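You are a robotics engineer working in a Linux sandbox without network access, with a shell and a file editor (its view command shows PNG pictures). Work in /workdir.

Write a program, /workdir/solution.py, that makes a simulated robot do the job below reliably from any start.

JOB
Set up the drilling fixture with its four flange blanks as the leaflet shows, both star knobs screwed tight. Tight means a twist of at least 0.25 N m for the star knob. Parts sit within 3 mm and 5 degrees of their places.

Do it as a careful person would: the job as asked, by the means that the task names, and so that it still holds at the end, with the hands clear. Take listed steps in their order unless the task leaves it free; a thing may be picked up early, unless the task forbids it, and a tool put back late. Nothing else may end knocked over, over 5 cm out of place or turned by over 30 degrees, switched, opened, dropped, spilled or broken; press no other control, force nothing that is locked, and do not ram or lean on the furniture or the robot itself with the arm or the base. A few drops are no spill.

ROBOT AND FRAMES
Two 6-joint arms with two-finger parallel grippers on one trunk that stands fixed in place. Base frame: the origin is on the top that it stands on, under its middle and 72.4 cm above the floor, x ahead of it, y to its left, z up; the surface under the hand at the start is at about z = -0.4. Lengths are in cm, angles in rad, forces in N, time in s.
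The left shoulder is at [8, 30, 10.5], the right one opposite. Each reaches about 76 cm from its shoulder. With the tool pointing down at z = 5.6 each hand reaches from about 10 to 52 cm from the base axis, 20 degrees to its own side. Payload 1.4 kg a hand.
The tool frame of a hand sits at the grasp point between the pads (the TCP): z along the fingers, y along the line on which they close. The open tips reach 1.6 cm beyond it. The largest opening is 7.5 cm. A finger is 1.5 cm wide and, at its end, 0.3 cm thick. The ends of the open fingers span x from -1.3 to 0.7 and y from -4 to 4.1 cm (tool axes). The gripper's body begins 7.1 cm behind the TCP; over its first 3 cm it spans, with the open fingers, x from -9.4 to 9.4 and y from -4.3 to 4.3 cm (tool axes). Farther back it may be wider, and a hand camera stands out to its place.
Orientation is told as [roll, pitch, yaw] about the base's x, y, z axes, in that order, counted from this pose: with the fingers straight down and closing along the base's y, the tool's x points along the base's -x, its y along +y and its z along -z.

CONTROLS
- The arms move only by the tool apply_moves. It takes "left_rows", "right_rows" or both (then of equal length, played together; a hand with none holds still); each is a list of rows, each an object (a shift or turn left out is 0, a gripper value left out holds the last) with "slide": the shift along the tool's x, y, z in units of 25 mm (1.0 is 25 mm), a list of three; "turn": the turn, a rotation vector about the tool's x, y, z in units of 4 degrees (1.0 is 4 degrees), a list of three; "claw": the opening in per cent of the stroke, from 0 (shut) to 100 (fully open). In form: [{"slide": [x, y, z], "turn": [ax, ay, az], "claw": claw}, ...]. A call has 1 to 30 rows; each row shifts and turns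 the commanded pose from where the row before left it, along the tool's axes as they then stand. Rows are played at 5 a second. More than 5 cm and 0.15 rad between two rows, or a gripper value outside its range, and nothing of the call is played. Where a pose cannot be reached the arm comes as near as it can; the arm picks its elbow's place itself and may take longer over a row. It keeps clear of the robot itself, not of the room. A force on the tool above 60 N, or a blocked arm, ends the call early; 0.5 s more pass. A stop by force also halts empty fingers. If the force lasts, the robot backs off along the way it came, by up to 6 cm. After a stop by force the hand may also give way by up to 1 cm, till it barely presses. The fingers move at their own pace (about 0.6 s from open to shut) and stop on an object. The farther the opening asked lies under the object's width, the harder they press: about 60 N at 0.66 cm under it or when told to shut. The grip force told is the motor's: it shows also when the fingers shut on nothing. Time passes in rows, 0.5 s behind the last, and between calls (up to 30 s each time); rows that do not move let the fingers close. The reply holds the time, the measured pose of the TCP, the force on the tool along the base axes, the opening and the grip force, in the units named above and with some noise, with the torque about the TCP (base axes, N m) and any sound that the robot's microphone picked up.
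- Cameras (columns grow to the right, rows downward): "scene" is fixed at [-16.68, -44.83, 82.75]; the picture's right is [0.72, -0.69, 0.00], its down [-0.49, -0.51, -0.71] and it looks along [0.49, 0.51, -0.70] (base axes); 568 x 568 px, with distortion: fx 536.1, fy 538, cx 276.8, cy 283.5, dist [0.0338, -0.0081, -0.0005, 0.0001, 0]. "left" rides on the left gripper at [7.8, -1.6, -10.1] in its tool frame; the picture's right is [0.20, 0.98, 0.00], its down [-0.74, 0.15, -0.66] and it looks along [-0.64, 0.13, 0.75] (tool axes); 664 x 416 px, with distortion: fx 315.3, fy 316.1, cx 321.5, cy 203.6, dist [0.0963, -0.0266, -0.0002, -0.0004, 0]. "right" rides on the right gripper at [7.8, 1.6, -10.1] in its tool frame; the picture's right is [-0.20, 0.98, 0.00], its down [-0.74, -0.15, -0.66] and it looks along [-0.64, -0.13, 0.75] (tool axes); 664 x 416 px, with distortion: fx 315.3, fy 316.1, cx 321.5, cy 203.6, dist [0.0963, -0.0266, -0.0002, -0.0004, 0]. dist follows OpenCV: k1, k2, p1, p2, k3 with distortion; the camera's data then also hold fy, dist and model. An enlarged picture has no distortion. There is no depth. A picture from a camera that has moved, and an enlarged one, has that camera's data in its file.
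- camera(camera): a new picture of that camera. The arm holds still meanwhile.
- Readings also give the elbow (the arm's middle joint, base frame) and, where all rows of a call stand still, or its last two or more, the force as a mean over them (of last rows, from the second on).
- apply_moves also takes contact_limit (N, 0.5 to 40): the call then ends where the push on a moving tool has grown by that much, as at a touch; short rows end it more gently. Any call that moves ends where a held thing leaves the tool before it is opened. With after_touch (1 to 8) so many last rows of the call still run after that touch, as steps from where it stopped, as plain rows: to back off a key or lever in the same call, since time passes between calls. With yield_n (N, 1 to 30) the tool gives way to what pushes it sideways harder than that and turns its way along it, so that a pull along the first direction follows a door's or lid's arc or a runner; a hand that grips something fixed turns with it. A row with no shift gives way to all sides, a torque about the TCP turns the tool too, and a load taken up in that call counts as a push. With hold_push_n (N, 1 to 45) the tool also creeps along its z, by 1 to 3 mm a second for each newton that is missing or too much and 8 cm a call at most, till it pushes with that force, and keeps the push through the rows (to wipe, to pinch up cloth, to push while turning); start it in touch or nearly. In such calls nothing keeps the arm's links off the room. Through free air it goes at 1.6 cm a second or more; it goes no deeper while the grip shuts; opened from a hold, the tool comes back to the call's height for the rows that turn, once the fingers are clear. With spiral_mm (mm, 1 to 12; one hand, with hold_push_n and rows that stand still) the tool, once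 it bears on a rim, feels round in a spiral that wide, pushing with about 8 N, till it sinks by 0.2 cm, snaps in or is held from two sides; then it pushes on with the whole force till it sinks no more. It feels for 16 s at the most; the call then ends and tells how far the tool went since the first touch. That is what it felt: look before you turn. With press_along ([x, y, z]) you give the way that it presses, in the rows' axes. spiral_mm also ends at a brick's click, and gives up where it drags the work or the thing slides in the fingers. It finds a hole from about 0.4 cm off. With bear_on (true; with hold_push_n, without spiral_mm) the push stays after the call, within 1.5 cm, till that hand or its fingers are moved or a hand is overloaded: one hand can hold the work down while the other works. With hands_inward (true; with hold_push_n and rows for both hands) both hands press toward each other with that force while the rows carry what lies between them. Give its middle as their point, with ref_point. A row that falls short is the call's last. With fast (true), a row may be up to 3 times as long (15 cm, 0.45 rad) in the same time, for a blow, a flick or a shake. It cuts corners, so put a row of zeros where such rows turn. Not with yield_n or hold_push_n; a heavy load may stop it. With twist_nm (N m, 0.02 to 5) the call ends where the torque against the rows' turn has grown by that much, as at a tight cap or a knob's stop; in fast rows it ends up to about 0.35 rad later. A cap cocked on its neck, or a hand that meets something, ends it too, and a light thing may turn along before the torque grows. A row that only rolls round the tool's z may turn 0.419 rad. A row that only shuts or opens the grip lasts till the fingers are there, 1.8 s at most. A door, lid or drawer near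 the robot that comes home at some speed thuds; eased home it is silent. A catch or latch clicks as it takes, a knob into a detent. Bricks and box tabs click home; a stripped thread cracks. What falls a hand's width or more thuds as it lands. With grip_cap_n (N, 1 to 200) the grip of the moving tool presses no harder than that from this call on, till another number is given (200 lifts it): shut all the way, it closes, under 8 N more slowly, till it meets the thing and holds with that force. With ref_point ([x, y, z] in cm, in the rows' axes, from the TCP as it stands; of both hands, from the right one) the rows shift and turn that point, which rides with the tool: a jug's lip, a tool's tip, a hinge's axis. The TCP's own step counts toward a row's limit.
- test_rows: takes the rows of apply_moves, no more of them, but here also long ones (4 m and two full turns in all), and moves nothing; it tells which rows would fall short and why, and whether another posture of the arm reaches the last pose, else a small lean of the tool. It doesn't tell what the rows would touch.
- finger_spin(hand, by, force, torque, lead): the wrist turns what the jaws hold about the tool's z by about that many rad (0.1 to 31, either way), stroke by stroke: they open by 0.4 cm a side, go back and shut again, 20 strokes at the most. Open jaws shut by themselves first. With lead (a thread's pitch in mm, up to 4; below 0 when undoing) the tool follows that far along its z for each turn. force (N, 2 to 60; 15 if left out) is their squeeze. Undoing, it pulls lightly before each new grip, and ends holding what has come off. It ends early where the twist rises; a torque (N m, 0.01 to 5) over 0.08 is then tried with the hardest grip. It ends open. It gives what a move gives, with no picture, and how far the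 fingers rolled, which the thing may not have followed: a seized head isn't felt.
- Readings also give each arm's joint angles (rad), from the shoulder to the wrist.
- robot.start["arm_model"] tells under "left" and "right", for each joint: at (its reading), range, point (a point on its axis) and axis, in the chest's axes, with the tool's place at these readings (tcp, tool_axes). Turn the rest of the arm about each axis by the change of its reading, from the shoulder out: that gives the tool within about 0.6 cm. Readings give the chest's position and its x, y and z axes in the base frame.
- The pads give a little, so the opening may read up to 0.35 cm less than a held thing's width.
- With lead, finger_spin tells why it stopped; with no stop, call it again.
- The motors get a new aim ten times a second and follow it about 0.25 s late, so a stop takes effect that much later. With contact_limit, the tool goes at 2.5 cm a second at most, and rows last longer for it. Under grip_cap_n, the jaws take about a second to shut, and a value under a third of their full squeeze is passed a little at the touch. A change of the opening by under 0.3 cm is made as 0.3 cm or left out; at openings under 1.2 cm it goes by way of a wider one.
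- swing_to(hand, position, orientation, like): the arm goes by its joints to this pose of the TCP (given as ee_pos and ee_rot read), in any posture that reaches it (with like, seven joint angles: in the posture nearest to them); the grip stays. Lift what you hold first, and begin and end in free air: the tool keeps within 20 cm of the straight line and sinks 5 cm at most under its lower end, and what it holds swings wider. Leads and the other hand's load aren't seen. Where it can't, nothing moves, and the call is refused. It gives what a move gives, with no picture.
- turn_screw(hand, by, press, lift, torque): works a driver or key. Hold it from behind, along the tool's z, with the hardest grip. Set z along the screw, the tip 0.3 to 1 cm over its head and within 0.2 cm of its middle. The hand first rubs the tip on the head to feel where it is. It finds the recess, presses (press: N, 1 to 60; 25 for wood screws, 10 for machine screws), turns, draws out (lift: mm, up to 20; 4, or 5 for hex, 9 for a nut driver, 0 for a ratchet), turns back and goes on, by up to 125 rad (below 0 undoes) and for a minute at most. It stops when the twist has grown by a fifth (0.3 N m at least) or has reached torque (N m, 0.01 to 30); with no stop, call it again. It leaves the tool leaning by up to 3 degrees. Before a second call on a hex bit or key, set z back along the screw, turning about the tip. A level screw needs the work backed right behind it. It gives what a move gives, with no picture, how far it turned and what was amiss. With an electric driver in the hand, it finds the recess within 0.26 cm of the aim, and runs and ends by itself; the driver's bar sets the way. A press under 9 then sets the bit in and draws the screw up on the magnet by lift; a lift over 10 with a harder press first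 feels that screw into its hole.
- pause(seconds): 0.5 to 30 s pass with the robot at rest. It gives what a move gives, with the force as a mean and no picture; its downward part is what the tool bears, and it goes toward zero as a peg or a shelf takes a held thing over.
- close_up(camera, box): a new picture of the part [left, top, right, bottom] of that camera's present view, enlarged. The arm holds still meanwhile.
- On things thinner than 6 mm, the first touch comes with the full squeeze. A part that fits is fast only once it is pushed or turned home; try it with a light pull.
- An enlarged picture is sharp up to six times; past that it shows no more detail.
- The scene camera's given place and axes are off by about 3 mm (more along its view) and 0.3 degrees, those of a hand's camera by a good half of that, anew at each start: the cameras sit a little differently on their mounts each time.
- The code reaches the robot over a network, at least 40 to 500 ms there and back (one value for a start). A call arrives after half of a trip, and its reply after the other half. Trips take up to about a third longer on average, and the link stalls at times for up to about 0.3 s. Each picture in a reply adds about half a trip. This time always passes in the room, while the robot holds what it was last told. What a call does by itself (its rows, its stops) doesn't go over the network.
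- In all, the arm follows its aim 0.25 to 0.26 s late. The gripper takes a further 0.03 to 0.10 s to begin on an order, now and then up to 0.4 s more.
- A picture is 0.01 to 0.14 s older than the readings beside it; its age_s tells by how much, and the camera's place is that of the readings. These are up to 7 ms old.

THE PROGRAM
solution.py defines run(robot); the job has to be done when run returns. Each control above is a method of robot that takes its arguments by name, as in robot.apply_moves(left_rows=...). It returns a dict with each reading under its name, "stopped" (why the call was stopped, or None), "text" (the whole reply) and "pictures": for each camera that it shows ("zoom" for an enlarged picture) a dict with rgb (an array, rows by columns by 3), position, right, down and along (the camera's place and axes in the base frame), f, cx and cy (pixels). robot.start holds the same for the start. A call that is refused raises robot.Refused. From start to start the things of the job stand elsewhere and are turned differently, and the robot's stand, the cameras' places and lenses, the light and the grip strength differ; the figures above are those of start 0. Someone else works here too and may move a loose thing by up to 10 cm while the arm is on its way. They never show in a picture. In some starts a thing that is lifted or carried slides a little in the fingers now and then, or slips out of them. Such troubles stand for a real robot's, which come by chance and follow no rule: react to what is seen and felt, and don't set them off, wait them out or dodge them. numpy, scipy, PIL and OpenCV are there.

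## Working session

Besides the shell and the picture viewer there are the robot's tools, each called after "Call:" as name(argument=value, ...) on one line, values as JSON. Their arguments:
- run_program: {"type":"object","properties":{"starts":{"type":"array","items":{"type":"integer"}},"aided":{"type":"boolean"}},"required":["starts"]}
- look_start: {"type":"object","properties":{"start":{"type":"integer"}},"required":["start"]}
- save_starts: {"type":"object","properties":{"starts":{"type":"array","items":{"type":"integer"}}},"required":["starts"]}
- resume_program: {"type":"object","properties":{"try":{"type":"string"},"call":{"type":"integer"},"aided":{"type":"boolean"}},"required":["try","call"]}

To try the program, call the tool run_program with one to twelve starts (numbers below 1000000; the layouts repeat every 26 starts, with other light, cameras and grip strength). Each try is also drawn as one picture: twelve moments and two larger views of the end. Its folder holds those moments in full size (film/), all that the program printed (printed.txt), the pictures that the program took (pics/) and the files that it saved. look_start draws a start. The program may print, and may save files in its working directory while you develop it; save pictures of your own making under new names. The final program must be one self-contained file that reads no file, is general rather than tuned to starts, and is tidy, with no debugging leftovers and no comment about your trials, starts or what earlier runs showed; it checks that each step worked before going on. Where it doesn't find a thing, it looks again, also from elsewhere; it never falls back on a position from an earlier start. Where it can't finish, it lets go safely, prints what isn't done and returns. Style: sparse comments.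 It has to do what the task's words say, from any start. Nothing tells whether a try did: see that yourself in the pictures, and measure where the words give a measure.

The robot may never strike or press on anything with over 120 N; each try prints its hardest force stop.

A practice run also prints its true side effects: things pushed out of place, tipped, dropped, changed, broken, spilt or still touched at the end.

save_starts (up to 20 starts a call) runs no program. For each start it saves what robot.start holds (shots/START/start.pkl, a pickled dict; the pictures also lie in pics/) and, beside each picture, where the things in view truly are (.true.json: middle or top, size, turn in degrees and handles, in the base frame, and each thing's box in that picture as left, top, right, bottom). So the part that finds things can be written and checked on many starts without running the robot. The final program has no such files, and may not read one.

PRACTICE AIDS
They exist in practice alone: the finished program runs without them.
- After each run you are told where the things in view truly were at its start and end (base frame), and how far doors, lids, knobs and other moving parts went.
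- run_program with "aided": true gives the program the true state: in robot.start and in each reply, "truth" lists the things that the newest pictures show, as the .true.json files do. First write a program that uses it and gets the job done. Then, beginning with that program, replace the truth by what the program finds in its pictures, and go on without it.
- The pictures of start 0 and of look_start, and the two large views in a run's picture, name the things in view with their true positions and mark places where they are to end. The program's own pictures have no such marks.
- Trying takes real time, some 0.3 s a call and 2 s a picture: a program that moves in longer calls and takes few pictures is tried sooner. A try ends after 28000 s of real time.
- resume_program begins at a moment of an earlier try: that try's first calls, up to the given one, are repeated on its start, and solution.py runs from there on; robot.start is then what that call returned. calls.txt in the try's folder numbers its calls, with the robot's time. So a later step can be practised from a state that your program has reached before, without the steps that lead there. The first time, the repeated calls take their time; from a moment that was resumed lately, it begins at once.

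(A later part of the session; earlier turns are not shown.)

View /tmp/a.png

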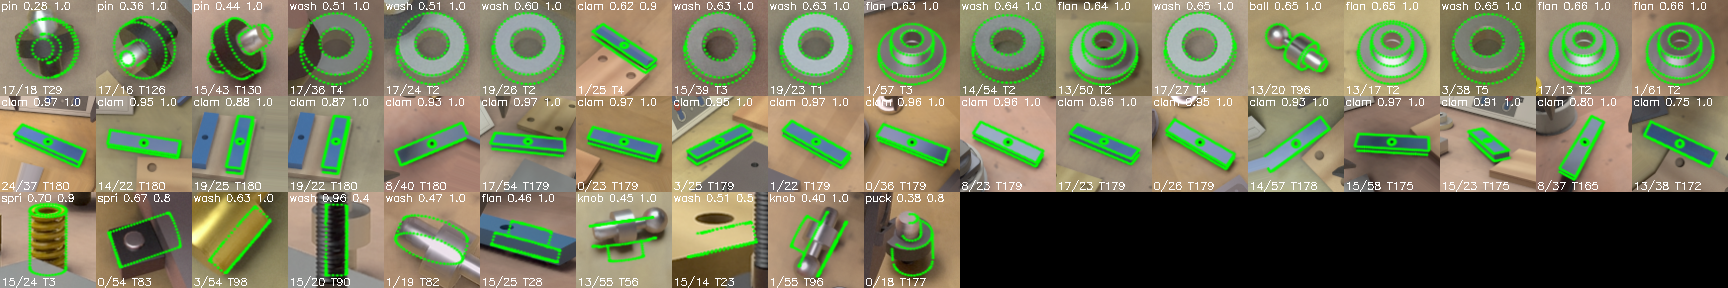

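```bash
cd /workdir && ls && wc -l src/*.py && cat src/10_base.py src/20_kin.py src/25_clear.py
```

```text
build.py
cal.pkl
dev.py
ed.py
exp
lib.py
mont.py
pics
runs
shots
solution.py
src
start0
t_b.py
t_cal.py
t_cal2.py
t_cal3.py
t_det.py
t_dim.py
t_fing.py
t_show.py
t_v.py
tab.py
   92 src/10_base.py
   81 src/20_kin.py
   92 src/25_clear.py
  163 src/30_shapes.py
   40 src/35_parts.py
  157 src/40_view.py
   50 src/50_room.py
   62 src/55_calib.py
  263 src/60_arm.py
   73 src/65_find.py
  147 src/70_spot.py
 1220 total
"""Sets up the drilling fixture as its leaflet shows. Lengths are in cm, angles in rad."""
import contextlib
import copy
import functools
import itertools

import cv2
import numpy as np
from scipy import ndimage
from scipy.spatial import ConvexHull
from scipy.spatial.distance import cdist
from scipy.spatial.transform import Rotation

PI = np.pi
DEG = PI / 180
EX, EY, EZ = np.eye(3)
norm = np.linalg.norm


# ---------------------------------------------------------------- geometry

def unit(v):
    v = np.asarray(v, float)
    return v / np.maximum(norm(v, axis=-1, keepdims=True), 1e-12)


def wrap(angle, period=2 * PI):
    return (angle + period / 2) % period - period / 2


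def rot(vector):
    return cv2.Rodrigues(np.asarray(vector, float))[0]


def rotvec(R):
    return Rotation.from_matrix(R).as_rotvec()


def about(axis, angle):
    """Rotation matrices about the coordinate axis 0, 1 or 2 for any array of angles."""
    c, s = np.cos(angle), np.sin(angle)
    i, j = (axis + 1) % 3, (axis + 2) % 3
    R = np.zeros(np.shape(angle) + (3, 3))
    R[..., axis, axis] = 1
    R[..., i, i] = R[..., j, j] = c
    R[..., j, i], R[..., i, j] = s, -s
    return R


def turn_onto(a, b):
    """The smallest rotation that takes direction a to direction b."""
    axis = np.cross(a, b)
    return rot(unit(axis) * np.arctan2(norm(axis), np.dot(a, b)))


def angle_between(a, b):
    return np.arctan2(norm(np.cross(a, b)), np.dot(a, b))


def frame(p=(0, 0, 0), R=np.eye(3)):
    p = np.asarray(p, float)
    T = np.zeros(np.broadcast_shapes(p.shape[:-1], R.shape[:-2]) + (4, 4))
    T[..., :3, :3], T[..., :3, 3], T[..., 3, 3] = R, p, 1
    return T


def inverse(T):
    R = np.swapaxes(T[..., :3, :3], -1, -2)
    return frame(-(R @ T[..., :3, 3:])[..., 0], R)


def apply(T, points):
    return np.asarray(points, float) @ T[:3, :3].T + T[:3, 3]


def shifted(T, by):
    return frame(T[..., :3, 3] + by, T[..., :3, :3])


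def blend(A, B, s):
    R = A[:3, :3] @ rot(s * rotvec(A[:3, :3].T @ B[:3, :3]))
    return frame(A[:3, 3] + s * (B[:3, 3] - A[:3, 3]), R)


def difference(A, B):
    """Shift and turn that lead from pose A to pose B, in A's axes."""
    D = inverse(A) @ B
    return np.r_[D[:3, 3], rotvec(D[:3, :3])]


def nudged(T, step):
    return T @ frame(step[:3], rot(step[3:6]))


# ---------------------------------------------------------------- kinematics

TOOL_DOWN = np.diag([-1.0, 1.0, -1.0])
MOVING_JOINTS = [0, 1, 3, 4, 5, 6]


class Kinematics:
    """One arm, with joints counted as base yaw, three pitches, wrist swing and wrist roll."""
    SHOULDER, UPPER, FORE, FORE_BEND, WRIST = 2.0, 26.402, 25.223, 0.2402, 7.40
    TCP = np.array([4.41, 0.0, 16.63])

    def __init__(self, model, chest):
        axes = np.array(model['axis'])
        self.base = np.array([*model['point'][0][:2], model['point'][1][2]]) + np.round(chest, 1)
        self.sign = np.array([np.sign(axes[0, 2]), 1, 1, 1, -np.sign(axes[0, 2]), -np.sign(axes[0, 2])])
        self.zero = np.array([0, 0, 0, 0, PI / 2, 0])
        ends = np.array([self.from_reading(end) for end in np.array(model['range']).T])
        self.low, self.high = ends.min(0), ends.max(0)

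    def from_reading(self, angles):
        return (np.asarray(angles)[MOVING_JOINTS] - self.zero) * self.sign

    def to_reading(self, q):
        return np.insert(q * self.sign + self.zero, 2, 0.0).tolist()

    def links(self, q):
        """Frames of the upper arm, the forearm, the wrist and the tool."""
        q = np.asarray(q, float)
        yaw = about(2, q[..., 0])
        upper = frame(self.base + self.SHOULDER * yaw[..., 0], yaw @ about(1, q[..., 1]))
        fore = frame(upper[..., :3, 3] + self.UPPER * upper[..., :3, 2],
                     yaw @ about(1, q[..., 1] + q[..., 2] - self.FORE_BEND))
        wrist = frame(fore[..., :3, 3] + self.FORE * fore[..., :3, 2],
                      yaw @ about(1, q[..., 1:4].sum(-1) - PI))
        R = wrist[..., :3, :3] @ about(0, q[..., 4]) @ about(2, q[..., 5]) @ TOOL_DOWN
        tool = frame(wrist[..., :3, 3] - self.WRIST * wrist[..., :3, 2] + R @ self.TCP, R)
        return upper, fore, wrist, tool

    def tool(self, q):
        return self.links(q)[3]

    def axes(self, q):
        """A point on each joint's axis, and the axis."""
        upper, fore, wrist, tool = self.links(q)
        centre = wrist[:3, 3] - self.WRIST * wrist[:3, 2]
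        points = np.array([self.base, upper[:3, 3], fore[:3, 3], wrist[:3, 3], centre, centre])
        return points, np.array([EZ, upper[:3, 1], upper[:3, 1], upper[:3, 1], wrist[:3, 0], -tool[:3, 2]])

    def jacobian(self, q, point):
        points, axes = self.axes(q)
        return np.hstack([np.cross(axes, point - points), axes]).T

    def weight_torques(self, q):
        upper, fore, wrist, tool = self.links(q)
        points, axes = self.axes(q)
        centres = [apply(upper, (0, 0, 13)), apply(fore, (0, 0, 13)), apply(wrist, (2, 0, -5)),
                   apply(tool, (-4.41, 0, -13)), apply(tool, (-3.9, 0, -7))]
        arms = np.array(centres)[:, None] - points
        moments = np.tril(arms[..., 0] * axes[:, 1] - arms[..., 1] * axes[:, 0], 1)
        return 0.0981 * np.array([1.3, 1.0, 0.45, 0.35, 0.7]) @ moments

    def solve(self, T):
        """Joint angles for tool poses, and how far they stay from their limits (below 0: out of reach)."""
        R = T[..., :3, :3]
        w = T[..., :3, 3] - R @ self.TCP - self.base
        yaw = np.arctan2(w[..., 1], w[..., 0])
        M = about(2, -yaw) @ R @ TOOL_DOWN
        pitch = np.arctan2(M[..., 0, 2], M[..., 2, 2])
        swing = -np.arcsin(np.clip(M[..., 1, 2], -1, 1))
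        roll = np.arctan2(M[..., 1, 0], M[..., 1, 1])
        r = np.hypot(w[..., 0], w[..., 1]) - self.SHOULDER + self.WRIST * np.sin(pitch)
        z = w[..., 2] + self.WRIST * np.cos(pitch)
        cosine = (r * r + z * z - self.UPPER ** 2 - self.FORE ** 2) / (2 * self.UPPER * self.FORE)
        bend = np.arccos(np.clip(cosine, -1, 1))
        upper = np.arctan2(r, z) - np.arctan2(self.FORE * np.sin(bend), self.UPPER + self.FORE * np.cos(bend))
        fore = bend + self.FORE_BEND
        q = np.stack([yaw, upper, fore, pitch + PI - upper - fore, swing, roll], -1)
        room = np.minimum(q - self.low, self.high - q).min(-1)
        return q, np.minimum(room, bend - 0.2 - np.maximum(cosine - 1, 0))


# ---------------------------------------------------------------- clearance

def beads(a, b, radius, count):
    return np.c_[np.linspace(a, b, count), np.full(count, radius)]


FINGER_SECTIONS = [(1.6, -0.7, 0.3), (0.8, -1.3, 0.42), (0, -1.9, 0.56), (-1.1, -2.8, 0.75), (-2.6, -4.3, 1.35),
                   (-4.1, -5.9, 2.0), (-5.1, -9.5, 2.4)]
FINGER = np.vstack([beads((0.6, y, z), (rear, y, z), 0, int(2.2 - rear / 1.4))
                    for z, rear, thickness in FINGER_SECTIONS for y in (0, thickness)])
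PALM = np.vstack([beads((x, -3.1, -7.4), (x, 3.1, -7.4), 1.45, 4) for x in (-0.7, -4.5, -8.4)] +
                 [beads((-4.41, 0, -11), (-4.41, 0, -17), 3.2, 3), beads((0, 0, -10.5), (5, 0, -10.5), 1.6, 3),
                  beads((7.9, -1.6, -10.6), (7.9, 1.6, -10.6), 1.85, 2)])
LINKS = [np.vstack([beads((0, 0, 0), (0, 0, 22), 4.2, 6), [0, 0, 26.4, 5.2]]),
         np.vstack([[-5, 0, 5, 5], beads((-4.5, 0, 8), (0, 0, 25.2), 3.8, 6)]),
         np.array([[0, 0, -3, 3.6], [4.5, 0, -3, 3.2], [6.5, 0, -7.4, 3.9]])]
HAND_ROUGHLY = np.array([[-4.4, 0, -14, 4], [-4.4, 0, -6.5, 7.8], [0, 0, -1.5, 5.6], [2, 0, -11, 2.5], [7, 0, -10.6, 3.8]])
FINGER_RIDGES = [[(0.57, 0.26, 1.6), (0.59, 0.73, -1.11), (0.62, 1.74, -3.6)],
                 [(0.57, 0.26, 1.6), (0.57, 0, 1.6), (-0.57, 0, 1.6), (-2.32, 0, -0.6), (-4.64, 0.2, -3)]]


def finger_pieces(opening):
    """Corners of convex pieces that cover the fingers and the gripper's body."""
    sections = [(1.7, -0.62, 0.33), (-1.1, -2.9, 0.84), (-4.6, -6.5, 2.45), (-7, -9.5, 2.6)]
    corners = np.array([[(x, y + opening / 2, z) for x in (0.68, rear) for y in (-0.07, thickness)]
                        for z, rear, thickness in sections])
    pieces = [np.vstack(pair) * [1, side, 1] for pair in zip(corners, corners[1:]) for side in (1, -1)]
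    return pieces + [np.array(list(itertools.product((1, -9), (-6, 6), (-5.5, -8))))]


def carried(solid, pose):
    hull = solid.hull[::len(solid.hull) // 24 + 1]
    return placed(pose, np.c_[hull, np.zeros(len(hull))])


def hand_beads(opening):
    finger = FINGER + [0, opening / 2, 0, 0]
    return np.vstack([finger, finger * [1, -1, 1, 1], PALM])


def placed(T, spheres):
    """Spheres (x, y, z, radius) carried along by any array of poses."""
    centres = spheres[:, :3] @ np.swapaxes(T[..., :3, :3], -1, -2) + T[..., None, :3, 3]
    return np.concatenate([centres, np.broadcast_to(spheres[:, 3:], centres.shape[:-1] + (1,))], -1)


class Block:
    """A box with three half sides, or a cylinder with a radius and a half height."""

    def __init__(self, pose, half):
        self.pose, self.half, self.reach = pose, np.array(half, float), norm(half)

    def moved(self, T):
        return Block(T @ self.pose, self.half)

    def distance(self, points):
        p = (points - self.pose[:3, 3]) @ self.pose[:3, :3]
        if len(self.half) == 2:
            p = np.stack([np.hypot(p[..., 0], p[..., 1]), p[..., 2]], -1)
        beyond = abs(p) - self.half
        return norm(np.maximum(beyond, 0), axis=-1) + np.minimum(beyond.max(-1), 0)


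def column(radius, low, high, at=(0, 0)):
    return Block(frame([*at, (low + high) / 2]), (radius, (high - low) / 2))


def slab(length, width, low, high, at=(0, 0)):
    return Block(frame([*at, (low + high) / 2]), (length / 2, width / 2, (high - low) / 2))


def clearance(spheres, blocks, enough=4.0):
    """For each set of spheres, its least distance from the blocks."""
    flat = spheres.reshape(-1, 4)
    gaps = np.full(len(flat), enough)
    for block in blocks:
        offset = flat[:, :3] - block.pose[:3, 3]
        near = np.einsum('ij,ij->i', offset, offset) < (block.reach + enough + flat[:, 3]) ** 2
        gaps[near] = np.minimum(gaps[near], block.distance(flat[near, :3]) - flat[near, 3])
    return gaps.reshape(spheres.shape[:-1]).min(-1)


def gap_between(spheres, others):
    apart = cdist(spheres.reshape(-1, 4)[:, :3], others[:, :3]) - others[:, 3]
    return (apart.min(1).reshape(spheres.shape[:-1]) - spheres[..., 3]).min(-1)


POLE = np.vstack([[0, 0, 3, 6], beads((0, 0, 8), (-15.6, 0, 55), 3.4, 17), beads((-15.6, 0, 57), (-11, 0, 66), 6.5, 3)])
STAND = [column(5.6, -1, 9), slab(9, 22, -1, 1, (5.2, 30)), slab(9, 22, -1, 1, (5.2, -30)),
         column(4.6, 0, 12, (6, 30)), column(4.6, 0, 12, (6, -30))]
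```

```bash
cd /workdir && cat src/30_shapes.py src/35_parts.py src/40_view.py
```

```text
# ---------------------------------------------------------------- shapes

def steps(length, spacing, least=1):
    n = max(least, int(round(length / spacing)))
    return (np.arange(n) + 0.5) / n


def circle(radius, z, spacing, at=(0, 0)):
    a = 2 * PI * steps(2 * PI * radius, spacing, 16)
    out = np.c_[np.cos(a), np.sin(a), 0 * a]
    return out * radius + [*at, z], np.cross(EZ, out)


class Turned:
    """A body of revolution. The profile holds (radius, height) and, at a sharp rim, a third value."""
    CELL = 0.02

    def __init__(self, profile, at=(0, 0)):
        self.at = np.array([*at, 0.0])
        self.profile = np.array([p[:2] for p in profile], float)
        self.rims = [p[:2] for p in profile if len(p) > 2]
        self.corner = np.array([-0.2, self.profile[:, 1].min() - 0.2])
        outline = np.where([[True, False]] & (self.profile == 0), -0.2, self.profile)
        cells = np.round((outline - self.corner) / self.CELL).astype(np.int32)
        grid = cv2.fillPoly(np.zeros(cells.max(0)[::-1] + 4, np.uint8), [cells], 1)
        self.grid = cv2.erode(grid, np.ones((5, 5), np.uint8)) > 0

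    def inside(self, p):
        r = np.hypot(p[..., 0] - self.at[0], p[..., 1] - self.at[1])
        i = np.clip((p[..., 2] - self.corner[1]) / self.CELL + 0.5, 0, self.grid.shape[0] - 1).astype(int)
        j = np.clip((r - self.corner[0]) / self.CELL + 0.5, 0, self.grid.shape[1] - 1).astype(int)
        return self.grid[i, j]

    def edges(self, eye, spacing):
        found = [circle(r, z, spacing, self.at[:2]) for r, z in self.rims]
        eye = eye - self.at
        d = np.diff(self.profile, axis=0)
        way = np.r_[0, np.cumsum(norm(d, axis=1))]
        s = steps(way[-1], spacing) * way[-1]
        r, z = np.interp(s, way, self.profile[:, 0]), np.interp(s, way, self.profile[:, 1])
        dr, dz = d[np.searchsorted(way, s) - 1].T
        cosine = (r + dr / np.maximum(dz, 1e-6) * (eye[2] - z)) / max(np.hypot(*eye[:2]), 1e-6)
        limb = (dz > 1e-3) & (abs(cosine) < 0.97)
        for side in (-1, 1):
            a = np.arctan2(eye[1], eye[0]) + side * np.arccos(cosine[limb])
            out = np.c_[np.cos(a), np.sin(a)]
            found.append((np.c_[out * r[limb, None], z[limb]] + self.at, unit(np.c_[out * dr[limb, None], dz[limb]])))
        return found

    def corners(self):
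        return np.vstack([circle(r, z, 9, self.at[:2])[0] for r, z in self.profile])

    def blocks(self):
        return [column(max(a[0], b[0]), a[1], b[1]) for a, b in zip(self.profile, self.profile[1:]) if b[1] > a[1] + 0.2]


class Sphere:
    def __init__(self, radius, z):
        self.radius, self.centre = radius, z * EZ

    def inside(self, p):
        return norm(p - self.centre, axis=-1) < self.radius - 0.04

    def edges(self, eye, spacing):
        sine = self.radius / norm(eye - self.centre)
        R = turn_onto(EZ, unit(eye - self.centre))
        p, d = circle(self.radius * np.sqrt(1 - sine ** 2), self.radius * sine, spacing)
        return [(p @ R.T + self.centre, d @ R.T)]

    def corners(self):
        return np.vstack([circle(self.radius * np.cos(a), self.centre[2] + self.radius * np.sin(a), 9)[0]
                          for a in np.linspace(-PI / 2, PI / 2, 7)])

    def blocks(self):
        return [column(self.radius, self.centre[2] - self.radius, self.centre[2] + self.radius)]


class Prism:
    """An outline drawn up from one height to another, with round holes (x, y, radius) through it."""
    CELL = 0.04

    def __init__(self, outline, low, high, holes=()):
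        self.outline, self.low, self.high, self.holes = np.array(outline, float), low, high, holes
        self.corner = self.outline.min(0) - 0.2
        cells = np.round((self.outline - self.corner) / self.CELL).astype(np.int32)
        grid = cv2.fillPoly(np.zeros(cells.max(0)[::-1] + 4, np.uint8), [cells], 1)
        self.grid = cv2.erode(grid, np.ones((3, 3), np.uint8)) > 0
        self.known = {}

    def inside(self, p):
        cell = np.clip((p[..., :2] - self.corner) / self.CELL + 0.5, 0, np.array(self.grid.shape[::-1]) - 1).astype(int)
        return self.grid[cell[..., 1], cell[..., 0]] & (p[..., 2] > self.low + 0.03) & (p[..., 2] < self.high - 0.03)

    def edges(self, eye, spacing):
        if spacing not in self.known:
            loop = np.vstack([self.outline, self.outline[:1]])
            d = np.diff(loop, axis=0)
            way = np.r_[0, np.cumsum(norm(d, axis=1))]
            s = steps(way[-1], spacing) * way[-1]
            xy = np.c_[np.interp(s, way, loop[:, 0]), np.interp(s, way, loop[:, 1])]
            along = unit(np.c_[d[np.searchsorted(way, s) - 1], 0 * s])
            self.known[spacing] = [edge for z in (self.low, self.high) for edge in
                                   [(np.c_[xy, z + 0 * s], along)] +
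                                   [circle(r, z, spacing / 2, (x, y)) for x, y, r in self.holes]]
        return self.known[spacing]

    def corners(self):
        return np.array([[*p, z] for p in self.outline for z in (self.low, self.high)])

    def blocks(self):
        if len(self.outline) > 4:
            return [column(norm(self.outline, axis=1).max(), self.low, self.high)]
        return [slab(*np.ptp(self.outline, axis=0), self.low, self.high, self.outline.mean(0))]


class Ridges:
    """Lines that show from every side."""

    def __init__(self, lines, spacing):
        pairs = [(np.array(a), np.array(b)) for line in lines for a, b in zip(line, line[1:])]
        shares = [steps(norm(b - a), spacing, 3)[:, None] for a, b in pairs]
        self.points = np.vstack([a + s * (b - a) for (a, b), s in zip(pairs, shares)])
        self.along = np.vstack([unit(b - a) + 0 * s for (a, b), s in zip(pairs, shares)])

    def edges(self, eye):
        return self.points, self.along


class Solid:
    def __init__(self, *pieces, spacing=0.2):
        self.pieces, self.spacing = pieces, spacing
        corners = np.vstack([piece.corners() for piece in pieces])
        self.hull = corners[ConvexHull(corners).vertices]
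        self.middle = (corners.min(0) + corners.max(0)) / 2
        self.reach = norm(corners - self.middle, axis=1).max()
        self.blocks = [block for piece in pieces for block in piece.blocks()]

    def inside(self, p):
        return np.any([piece.inside(p) for piece in self.pieces], axis=0)

    def hides(self, points, eye):
        """Which points cannot be seen from the eye; both are given in the solid's own frame."""
        ray = unit(eye - points)
        nearest = ((self.middle - points) * ray).sum(1)
        half = np.sqrt(np.maximum(self.reach ** 2 - norm(self.middle - points, axis=1) ** 2 + nearest ** 2, 0))
        hidden = (half > 0) & (nearest + half > 0.1)
        near = np.maximum(nearest - half, 0.08)[hidden, None]
        s = near + ((nearest + half)[hidden, None] - near) * np.linspace(0, 1, int(24 + 5 * self.reach)) ** 1.4
        hidden[hidden] = self.inside(points[hidden, None] + s[..., None] * ray[hidden, None]).any(1)
        return hidden

    def edges(self, eye):
        """Points on the edges that show from the eye, and the edges' directions."""
        found = [edge for piece in self.pieces for edge in piece.edges(eye, self.spacing)]
        points, along = np.vstack([e[0] for e in found]), np.vstack([e[1] for e in found])
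        shown = ~self.hides(points, eye)
        return points[shown], along[shown]


def rectangle(length, width):
    return np.array([[-1, -1], [1, -1], [1, 1], [-1, 1]]) * [length / 2, width / 2]


def star(tip, valley):
    share = np.array([-0.12, 0.12, 0.3, 0.5, 0.7])
    radii = np.tile([tip, tip, valley + 0.09, valley, valley + 0.09], 8)
    a = ((np.arange(8)[:, None] + share) * PI / 4).ravel()
    return np.c_[radii * np.cos(a), radii * np.sin(a)]


RIM = 1
SHANK = [(0, 0), (0.4, 0, RIM), (0.59, 0.35), (0.59, 1.4, RIM)]
SOLIDS = {
    'pin': Solid(Turned(SHANK + [(1.55, 1.4, RIM), (1.55, 2.4, RIM), (0.77, 2.4, RIM), (0.77, 3.3),
                                 (0.55, 3.7, RIM), (0, 3.7)])),
    'ball': Solid(Turned(SHANK + [(1.1, 1.4, RIM), (1.1, 2.7, RIM), (0.4, 2.7, RIM), (0.4, 3.6), (0, 3.6)]),
                  Sphere(0.86, 4.34)),
    'puck': Solid(Turned(SHANK + [(1.3, 1.4, RIM), (1.3, 3.82), (1.26, 3.9, RIM), (0, 3.9)])),
    'spring': Solid(Turned([(0.58, 0), (0.87, 0.05, RIM), (0.87, 3.05, RIM), (0.58, 3.05, RIM)]), spacing=0.15),
    'flange': Solid(Turned([(0.8, 0), (2.6, 0.05, RIM), (2.6, 0.9), (2.55, 0.96, RIM), (1.6, 1.0, RIM), (1.6, 2.1),
                            (1.55, 2.16, RIM), (0.8, 2.2, RIM)]), spacing=0.25),
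    'washer': Solid(Turned([(0.53, 0), (1.25, 0.04, RIM), (1.25, 0.7), (1.2, 0.76, RIM), (0.58, 0.77, RIM)]),
                    spacing=0.15),
    'knob': Solid(Prism(star(2.03, 1.7), 1.05, 2.37, [(0, 0, 0.58)]),
                  Turned([(0.5, 0), (1.1, 0, RIM), (1.1, 1.05), (0.5, 1.05)]), spacing=0.15),
    'clamp': Solid(Prism(rectangle(12, 2.6), 0.6, 1.9, [(0, 0, 0.57)]), spacing=0.3),
}

PLATE_SIZE, PLATE_HEIGHT, STUD_HEIGHT = (25.04, 17.04), 2.2, 6.97
PIN_HOLES = [(x, y) for x in (-7, 7) for y in (4.5, -4.5)]
BALL_HOLE, PUCK_HOLE = (0, -4.5), (0, 4.5)
HOLES = PIN_HOLES + [BALL_HOLE, PUCK_HOLE]
STUDS = [(-7, 0), (7, 0)]
STUD = Solid(Turned([(0, 0), (0.49, 0, RIM), (0.49, STUD_HEIGHT - 0.3), (0.42, STUD_HEIGHT, RIM), (0, STUD_HEIGHT)]),
             spacing=0.4)
PLATE = Solid(Prism(rectangle(*PLATE_SIZE), -PLATE_HEIGHT, 0, [(x, y, 0.605) for x, y in HOLES]), spacing=0.6)
PLATE.blocks.append(slab(31, 3, -PLATE_HEIGHT, -0.3))
LEAFLET = Solid(Prism(rectangle(42, 29.7) + [0, 14.85], -0.05, 0), spacing=1.0)
LEAFLET.blocks = [slab(44, 31, -1, 0.7, (0, 15.5)), slab(44, 18, -9, 0, (0, 15)), slab(44, 8, -22, 0, (0, 15))]
BOARDS = [(Solid(Prism(rectangle(19.2, 11.8), 0, 1.6), spacing=0.6), -1),
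          (Solid(Prism(rectangle(14, 9.6), 0, 1.2), spacing=0.6), 1)]


# ---------------------------------------------------------------- pictures

OPPONENT = np.array([[1 / 3, 1 / 3, 1 / 3], [1, -1, 0], [0.5, 0.5, -1]])


def camera_pose(picture):
    u, _, vt = np.linalg.svd(np.array([picture['right'], picture['down'], picture['along']], float).T)
    return frame(picture['position'], u @ vt)


def sample(image, uv):
    flat = np.asarray(uv, np.float32).reshape(-1, 2)
    rows = np.zeros((len(flat) // 1024 + 1, 1024, 2), np.float32)
    rows.reshape(-1, 2)[:len(flat)] = flat
    values = cv2.remap(image, rows, None, cv2.INTER_LINEAR).reshape((-1,) + image.shape[2:])
    return values[:len(flat)].reshape(np.shape(uv)[:-1] + image.shape[2:])


class View:
    """A picture without distortion. 'free' marks the pixels that the robot does not cover."""

    def __init__(self, rgb, f, centre, pose, free=None):
        self.rgb, self.f, self.centre, self.pose = rgb, f, np.array(centre, float), pose
        self.free = np.ones(rgb.shape[:2], np.uint8) if free is None else free
        self.free[:2] = self.free[-2:] = self.free[:, :2] = self.free[:, -2:] = 0
        self._slopes = None

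    def pixels(self, local):
        return self.centre + self.f * local[..., :2] / np.maximum(local[..., 2:], 0.5)

    def project(self, points):
        return self.pixels(apply(inverse(self.pose), points))

    def rays(self, uv):
        flat = (np.asarray(uv, float) - self.centre) / self.f
        return np.concatenate([flat, np.ones(flat.shape[:-1] + (1,))], -1) @ self.pose[:3, :3].T

    def on_level(self, uv, z):
        rays = self.rays(uv)
        return self.pose[:3, 3] + rays * (z - self.pose[2, 3]) / np.minimum(rays[..., 2:], -1e-3)

    def shows(self, uv):
        cell = np.clip(np.round(uv), 0, np.array(self.free.shape[::-1]) - 1).astype(int)
        return self.free[cell[..., 1], cell[..., 0]] > 0

    def matrix(self):
        return np.array([[self.f, 0, self.centre[0]], [0, self.f, self.centre[1]], [0, 0, 1]])

    def facing(self, point, radius, scale):
        """The part round a point as an upright camera aimed at it would see it, at scale pixels a cm."""
        sight = point - self.pose[:3, 3]
        right = unit(np.cross(sight, EZ) + 1e-9 * EX)
        R = np.array([right, np.cross(unit(sight), right), unit(sight)]).T
        half, f = int(radius * scale), scale * norm(sight)
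        warp = self.matrix() @ self.pose[:3, :3].T @ R @ np.linalg.inv([[f, 0, half], [0, f, half], [0, 0, 1]])
        over = int(np.clip(self.f / f + 0.7, 1, 4))
        shrink = np.array([[1, 0, (1 - over) / 2], [0, 1, (1 - over) / 2], [0, 0, over]])
        size = 2 * half + 1
        rgb = cv2.warpPerspective(self.rgb, warp @ shrink, (size * over,) * 2,
                                  flags=cv2.WARP_INVERSE_MAP | cv2.INTER_CUBIC, borderMode=cv2.BORDER_REPLICATE)
        free = cv2.warpPerspective(self.free, warp, (size, size), flags=cv2.WARP_INVERSE_MAP | cv2.INTER_NEAREST)
        rgb = cv2.resize(rgb, (size, size), interpolation=cv2.INTER_AREA)
        return View(rgb, f, (half, half), frame(self.pose[:3, 3], R), free)

    def tones(self, blur):
        """Lightness, redness and yellowness on a logarithmic scale."""
        return cv2.transform(np.log(cv2.GaussianBlur(self.rgb.astype(np.float32), (0, 0), blur) + 12), OPPONENT)

    def slopes(self):
        """Squared edge strength as a vector at twice the edge normal's angle, in units of the grain."""
        if self._slopes is None:
            tones = cv2.transform(self.rgb.astype(np.float32), OPPONENT)
            light = 32 * (cv2.blur(cv2.blur(tones[..., 0], (21, 21)), (21, 21))[..., None] + 25)
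            tones = cv2.GaussianBlur(tones, (0, 0), 0.9) - 0.6 * cv2.GaussianBlur(tones, (0, 0), 3)
            gx, gy = cv2.Scharr(tones, -1, 1, 0) / light, cv2.Scharr(tones, -1, 0, 1) / light
            doubled = np.dstack([(gx * gx - gy * gy).sum(2), 2 * (gx * gy).sum(2)])
            strength = norm(doubled, axis=2)[self.free > 0]
            grain = np.percentile(strength, 35) if len(strength) else 0
            self._slopes = (doubled * self.free[..., None] / (10 * grain + 0.008 ** 2)).astype(np.float32)
        return self._slopes

    def edge_field(self, blur):
        """Like slopes, but with all clear edges equally strong and spread by blur pixels."""
        strength = norm(self.slopes(), axis=2)
        field = self.slopes() / (cv2.dilate(strength, np.ones((5, 5), np.uint8)) * 0.5 + strength * 0.5 + 1)[..., None]
        return cv2.GaussianBlur(field, (0, 0), blur) * np.float32(np.hypot(1, blur))


def outline(view, solid, pose, others=()):
    """The edges of a solid that the view shows: their points, pixels and normals."""
    eye = view.pose[:3, 3]
    points, along = solid.edges(apply(inverse(pose), eye))
    world = apply(pose, points)
    uv = view.project(world)
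    tangent = view.project(apply(pose, points + 0.01 * along)) - uv
    shown = view.shows(uv) & (apply(inverse(view.pose), world)[:, 2] > 3)
    for other, at in others:
        shown[shown] = ~other.hides(apply(inverse(at), world[shown]), apply(inverse(at), eye))
    return points[shown], uv[shown], unit(tangent[shown, ::-1] * [1, -1])


def doubled(normals):
    return np.stack([normals[..., 0] ** 2 - normals[..., 1] ** 2, 2 * normals[..., 0] * normals[..., 1]], -1)


def edges_across(view, uv, normals, span):
    """Along each normal: the offsets of the edges that cross it, and their clearness from 0 to 1."""
    offsets = np.arange(-int(span) - 1, int(span) + 2)
    power = (sample(view.slopes(), uv[:, None] + offsets[:, None] * normals[:, None]) * doubled(normals)[:, None]).sum(2)
    height = np.sqrt(np.maximum(power, 0))
    before, at, after = height[:, :-2], height[:, 1:-1], height[:, 2:]
    peak = (at > before) & (at >= after)
    fine = 0.5 * (after - before) / np.maximum(2 * at - before - after, 1e-6)
    rival = ndimage.maximum_filter1d(at, 9, axis=1)
    return offsets[1:-1] + fine * peak, peak * at ** 2 / (at ** 2 + 1 + 0.08 * rival ** 2) * 1.08


class Fit:
    def __init__(self, x, spread, score, count):
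        self.x, self.spread, self.score, self.count = x, spread, score, count


def fit_edges(scene, sigma, span, start=None, last_width=1.0):
    """Finds the values x that lay the edges of scene(x) on those in its pictures.

    scene(x) lists (view, camera pose, solid, its pose, what may hide it); sigma holds the
    expected size of each value, span the expected error in pixels.
    """
    sigma = np.asarray(sigma, float)
    x = np.zeros(len(sigma)) if start is None else np.array(start, float)
    prior = np.diag(sigma ** -2.0)
    widths = [last_width] * 2
    while widths[0] < span:
        widths.insert(0, widths[0] * 1.7)
    for width in widths:
        varied = [scene(x + 1e-4 * e) for e in np.eye(len(x))]
        rows = []
        for k, (view, camera, solid, pose, others) in enumerate(scene(x)):
            back = view.pose @ inverse(camera)
            points, uv, normals = outline(view, solid, back @ pose, [(s, back @ at) for s, at in others])
            moved = [view.pixels(apply(inverse(v[k][1]) @ v[k][3], points)) - uv for v in varied]
            rows.append(((np.array(moved) * normals).sum(2).T / 1e-4, *edges_across(view, uv, normals, 2.5 * width + 1)))
        J, offsets, clear = (np.vstack(column) for column in zip(*rows))
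        if len(J) < 8:
            return Fit(x, np.diag(sigma ** 2), 0.0, len(J))
        step, each = np.zeros(len(x)), np.arange(len(J))
        for _ in range(4):
            weights = clear * np.exp(-0.5 * ((offsets - (J @ step)[:, None]) / width) ** 2)
            best = weights.argmax(1)
            weight = weights[each, best]
            weighted = J.T * weight / (1.5 * width) ** 2
            information = weighted @ J + prior
            step = np.linalg.solve(information, weighted @ offsets[each, best] - prior @ x)
        x = x + step
    return Fit(x, np.linalg.inv(information), weight.mean(), len(J))
```

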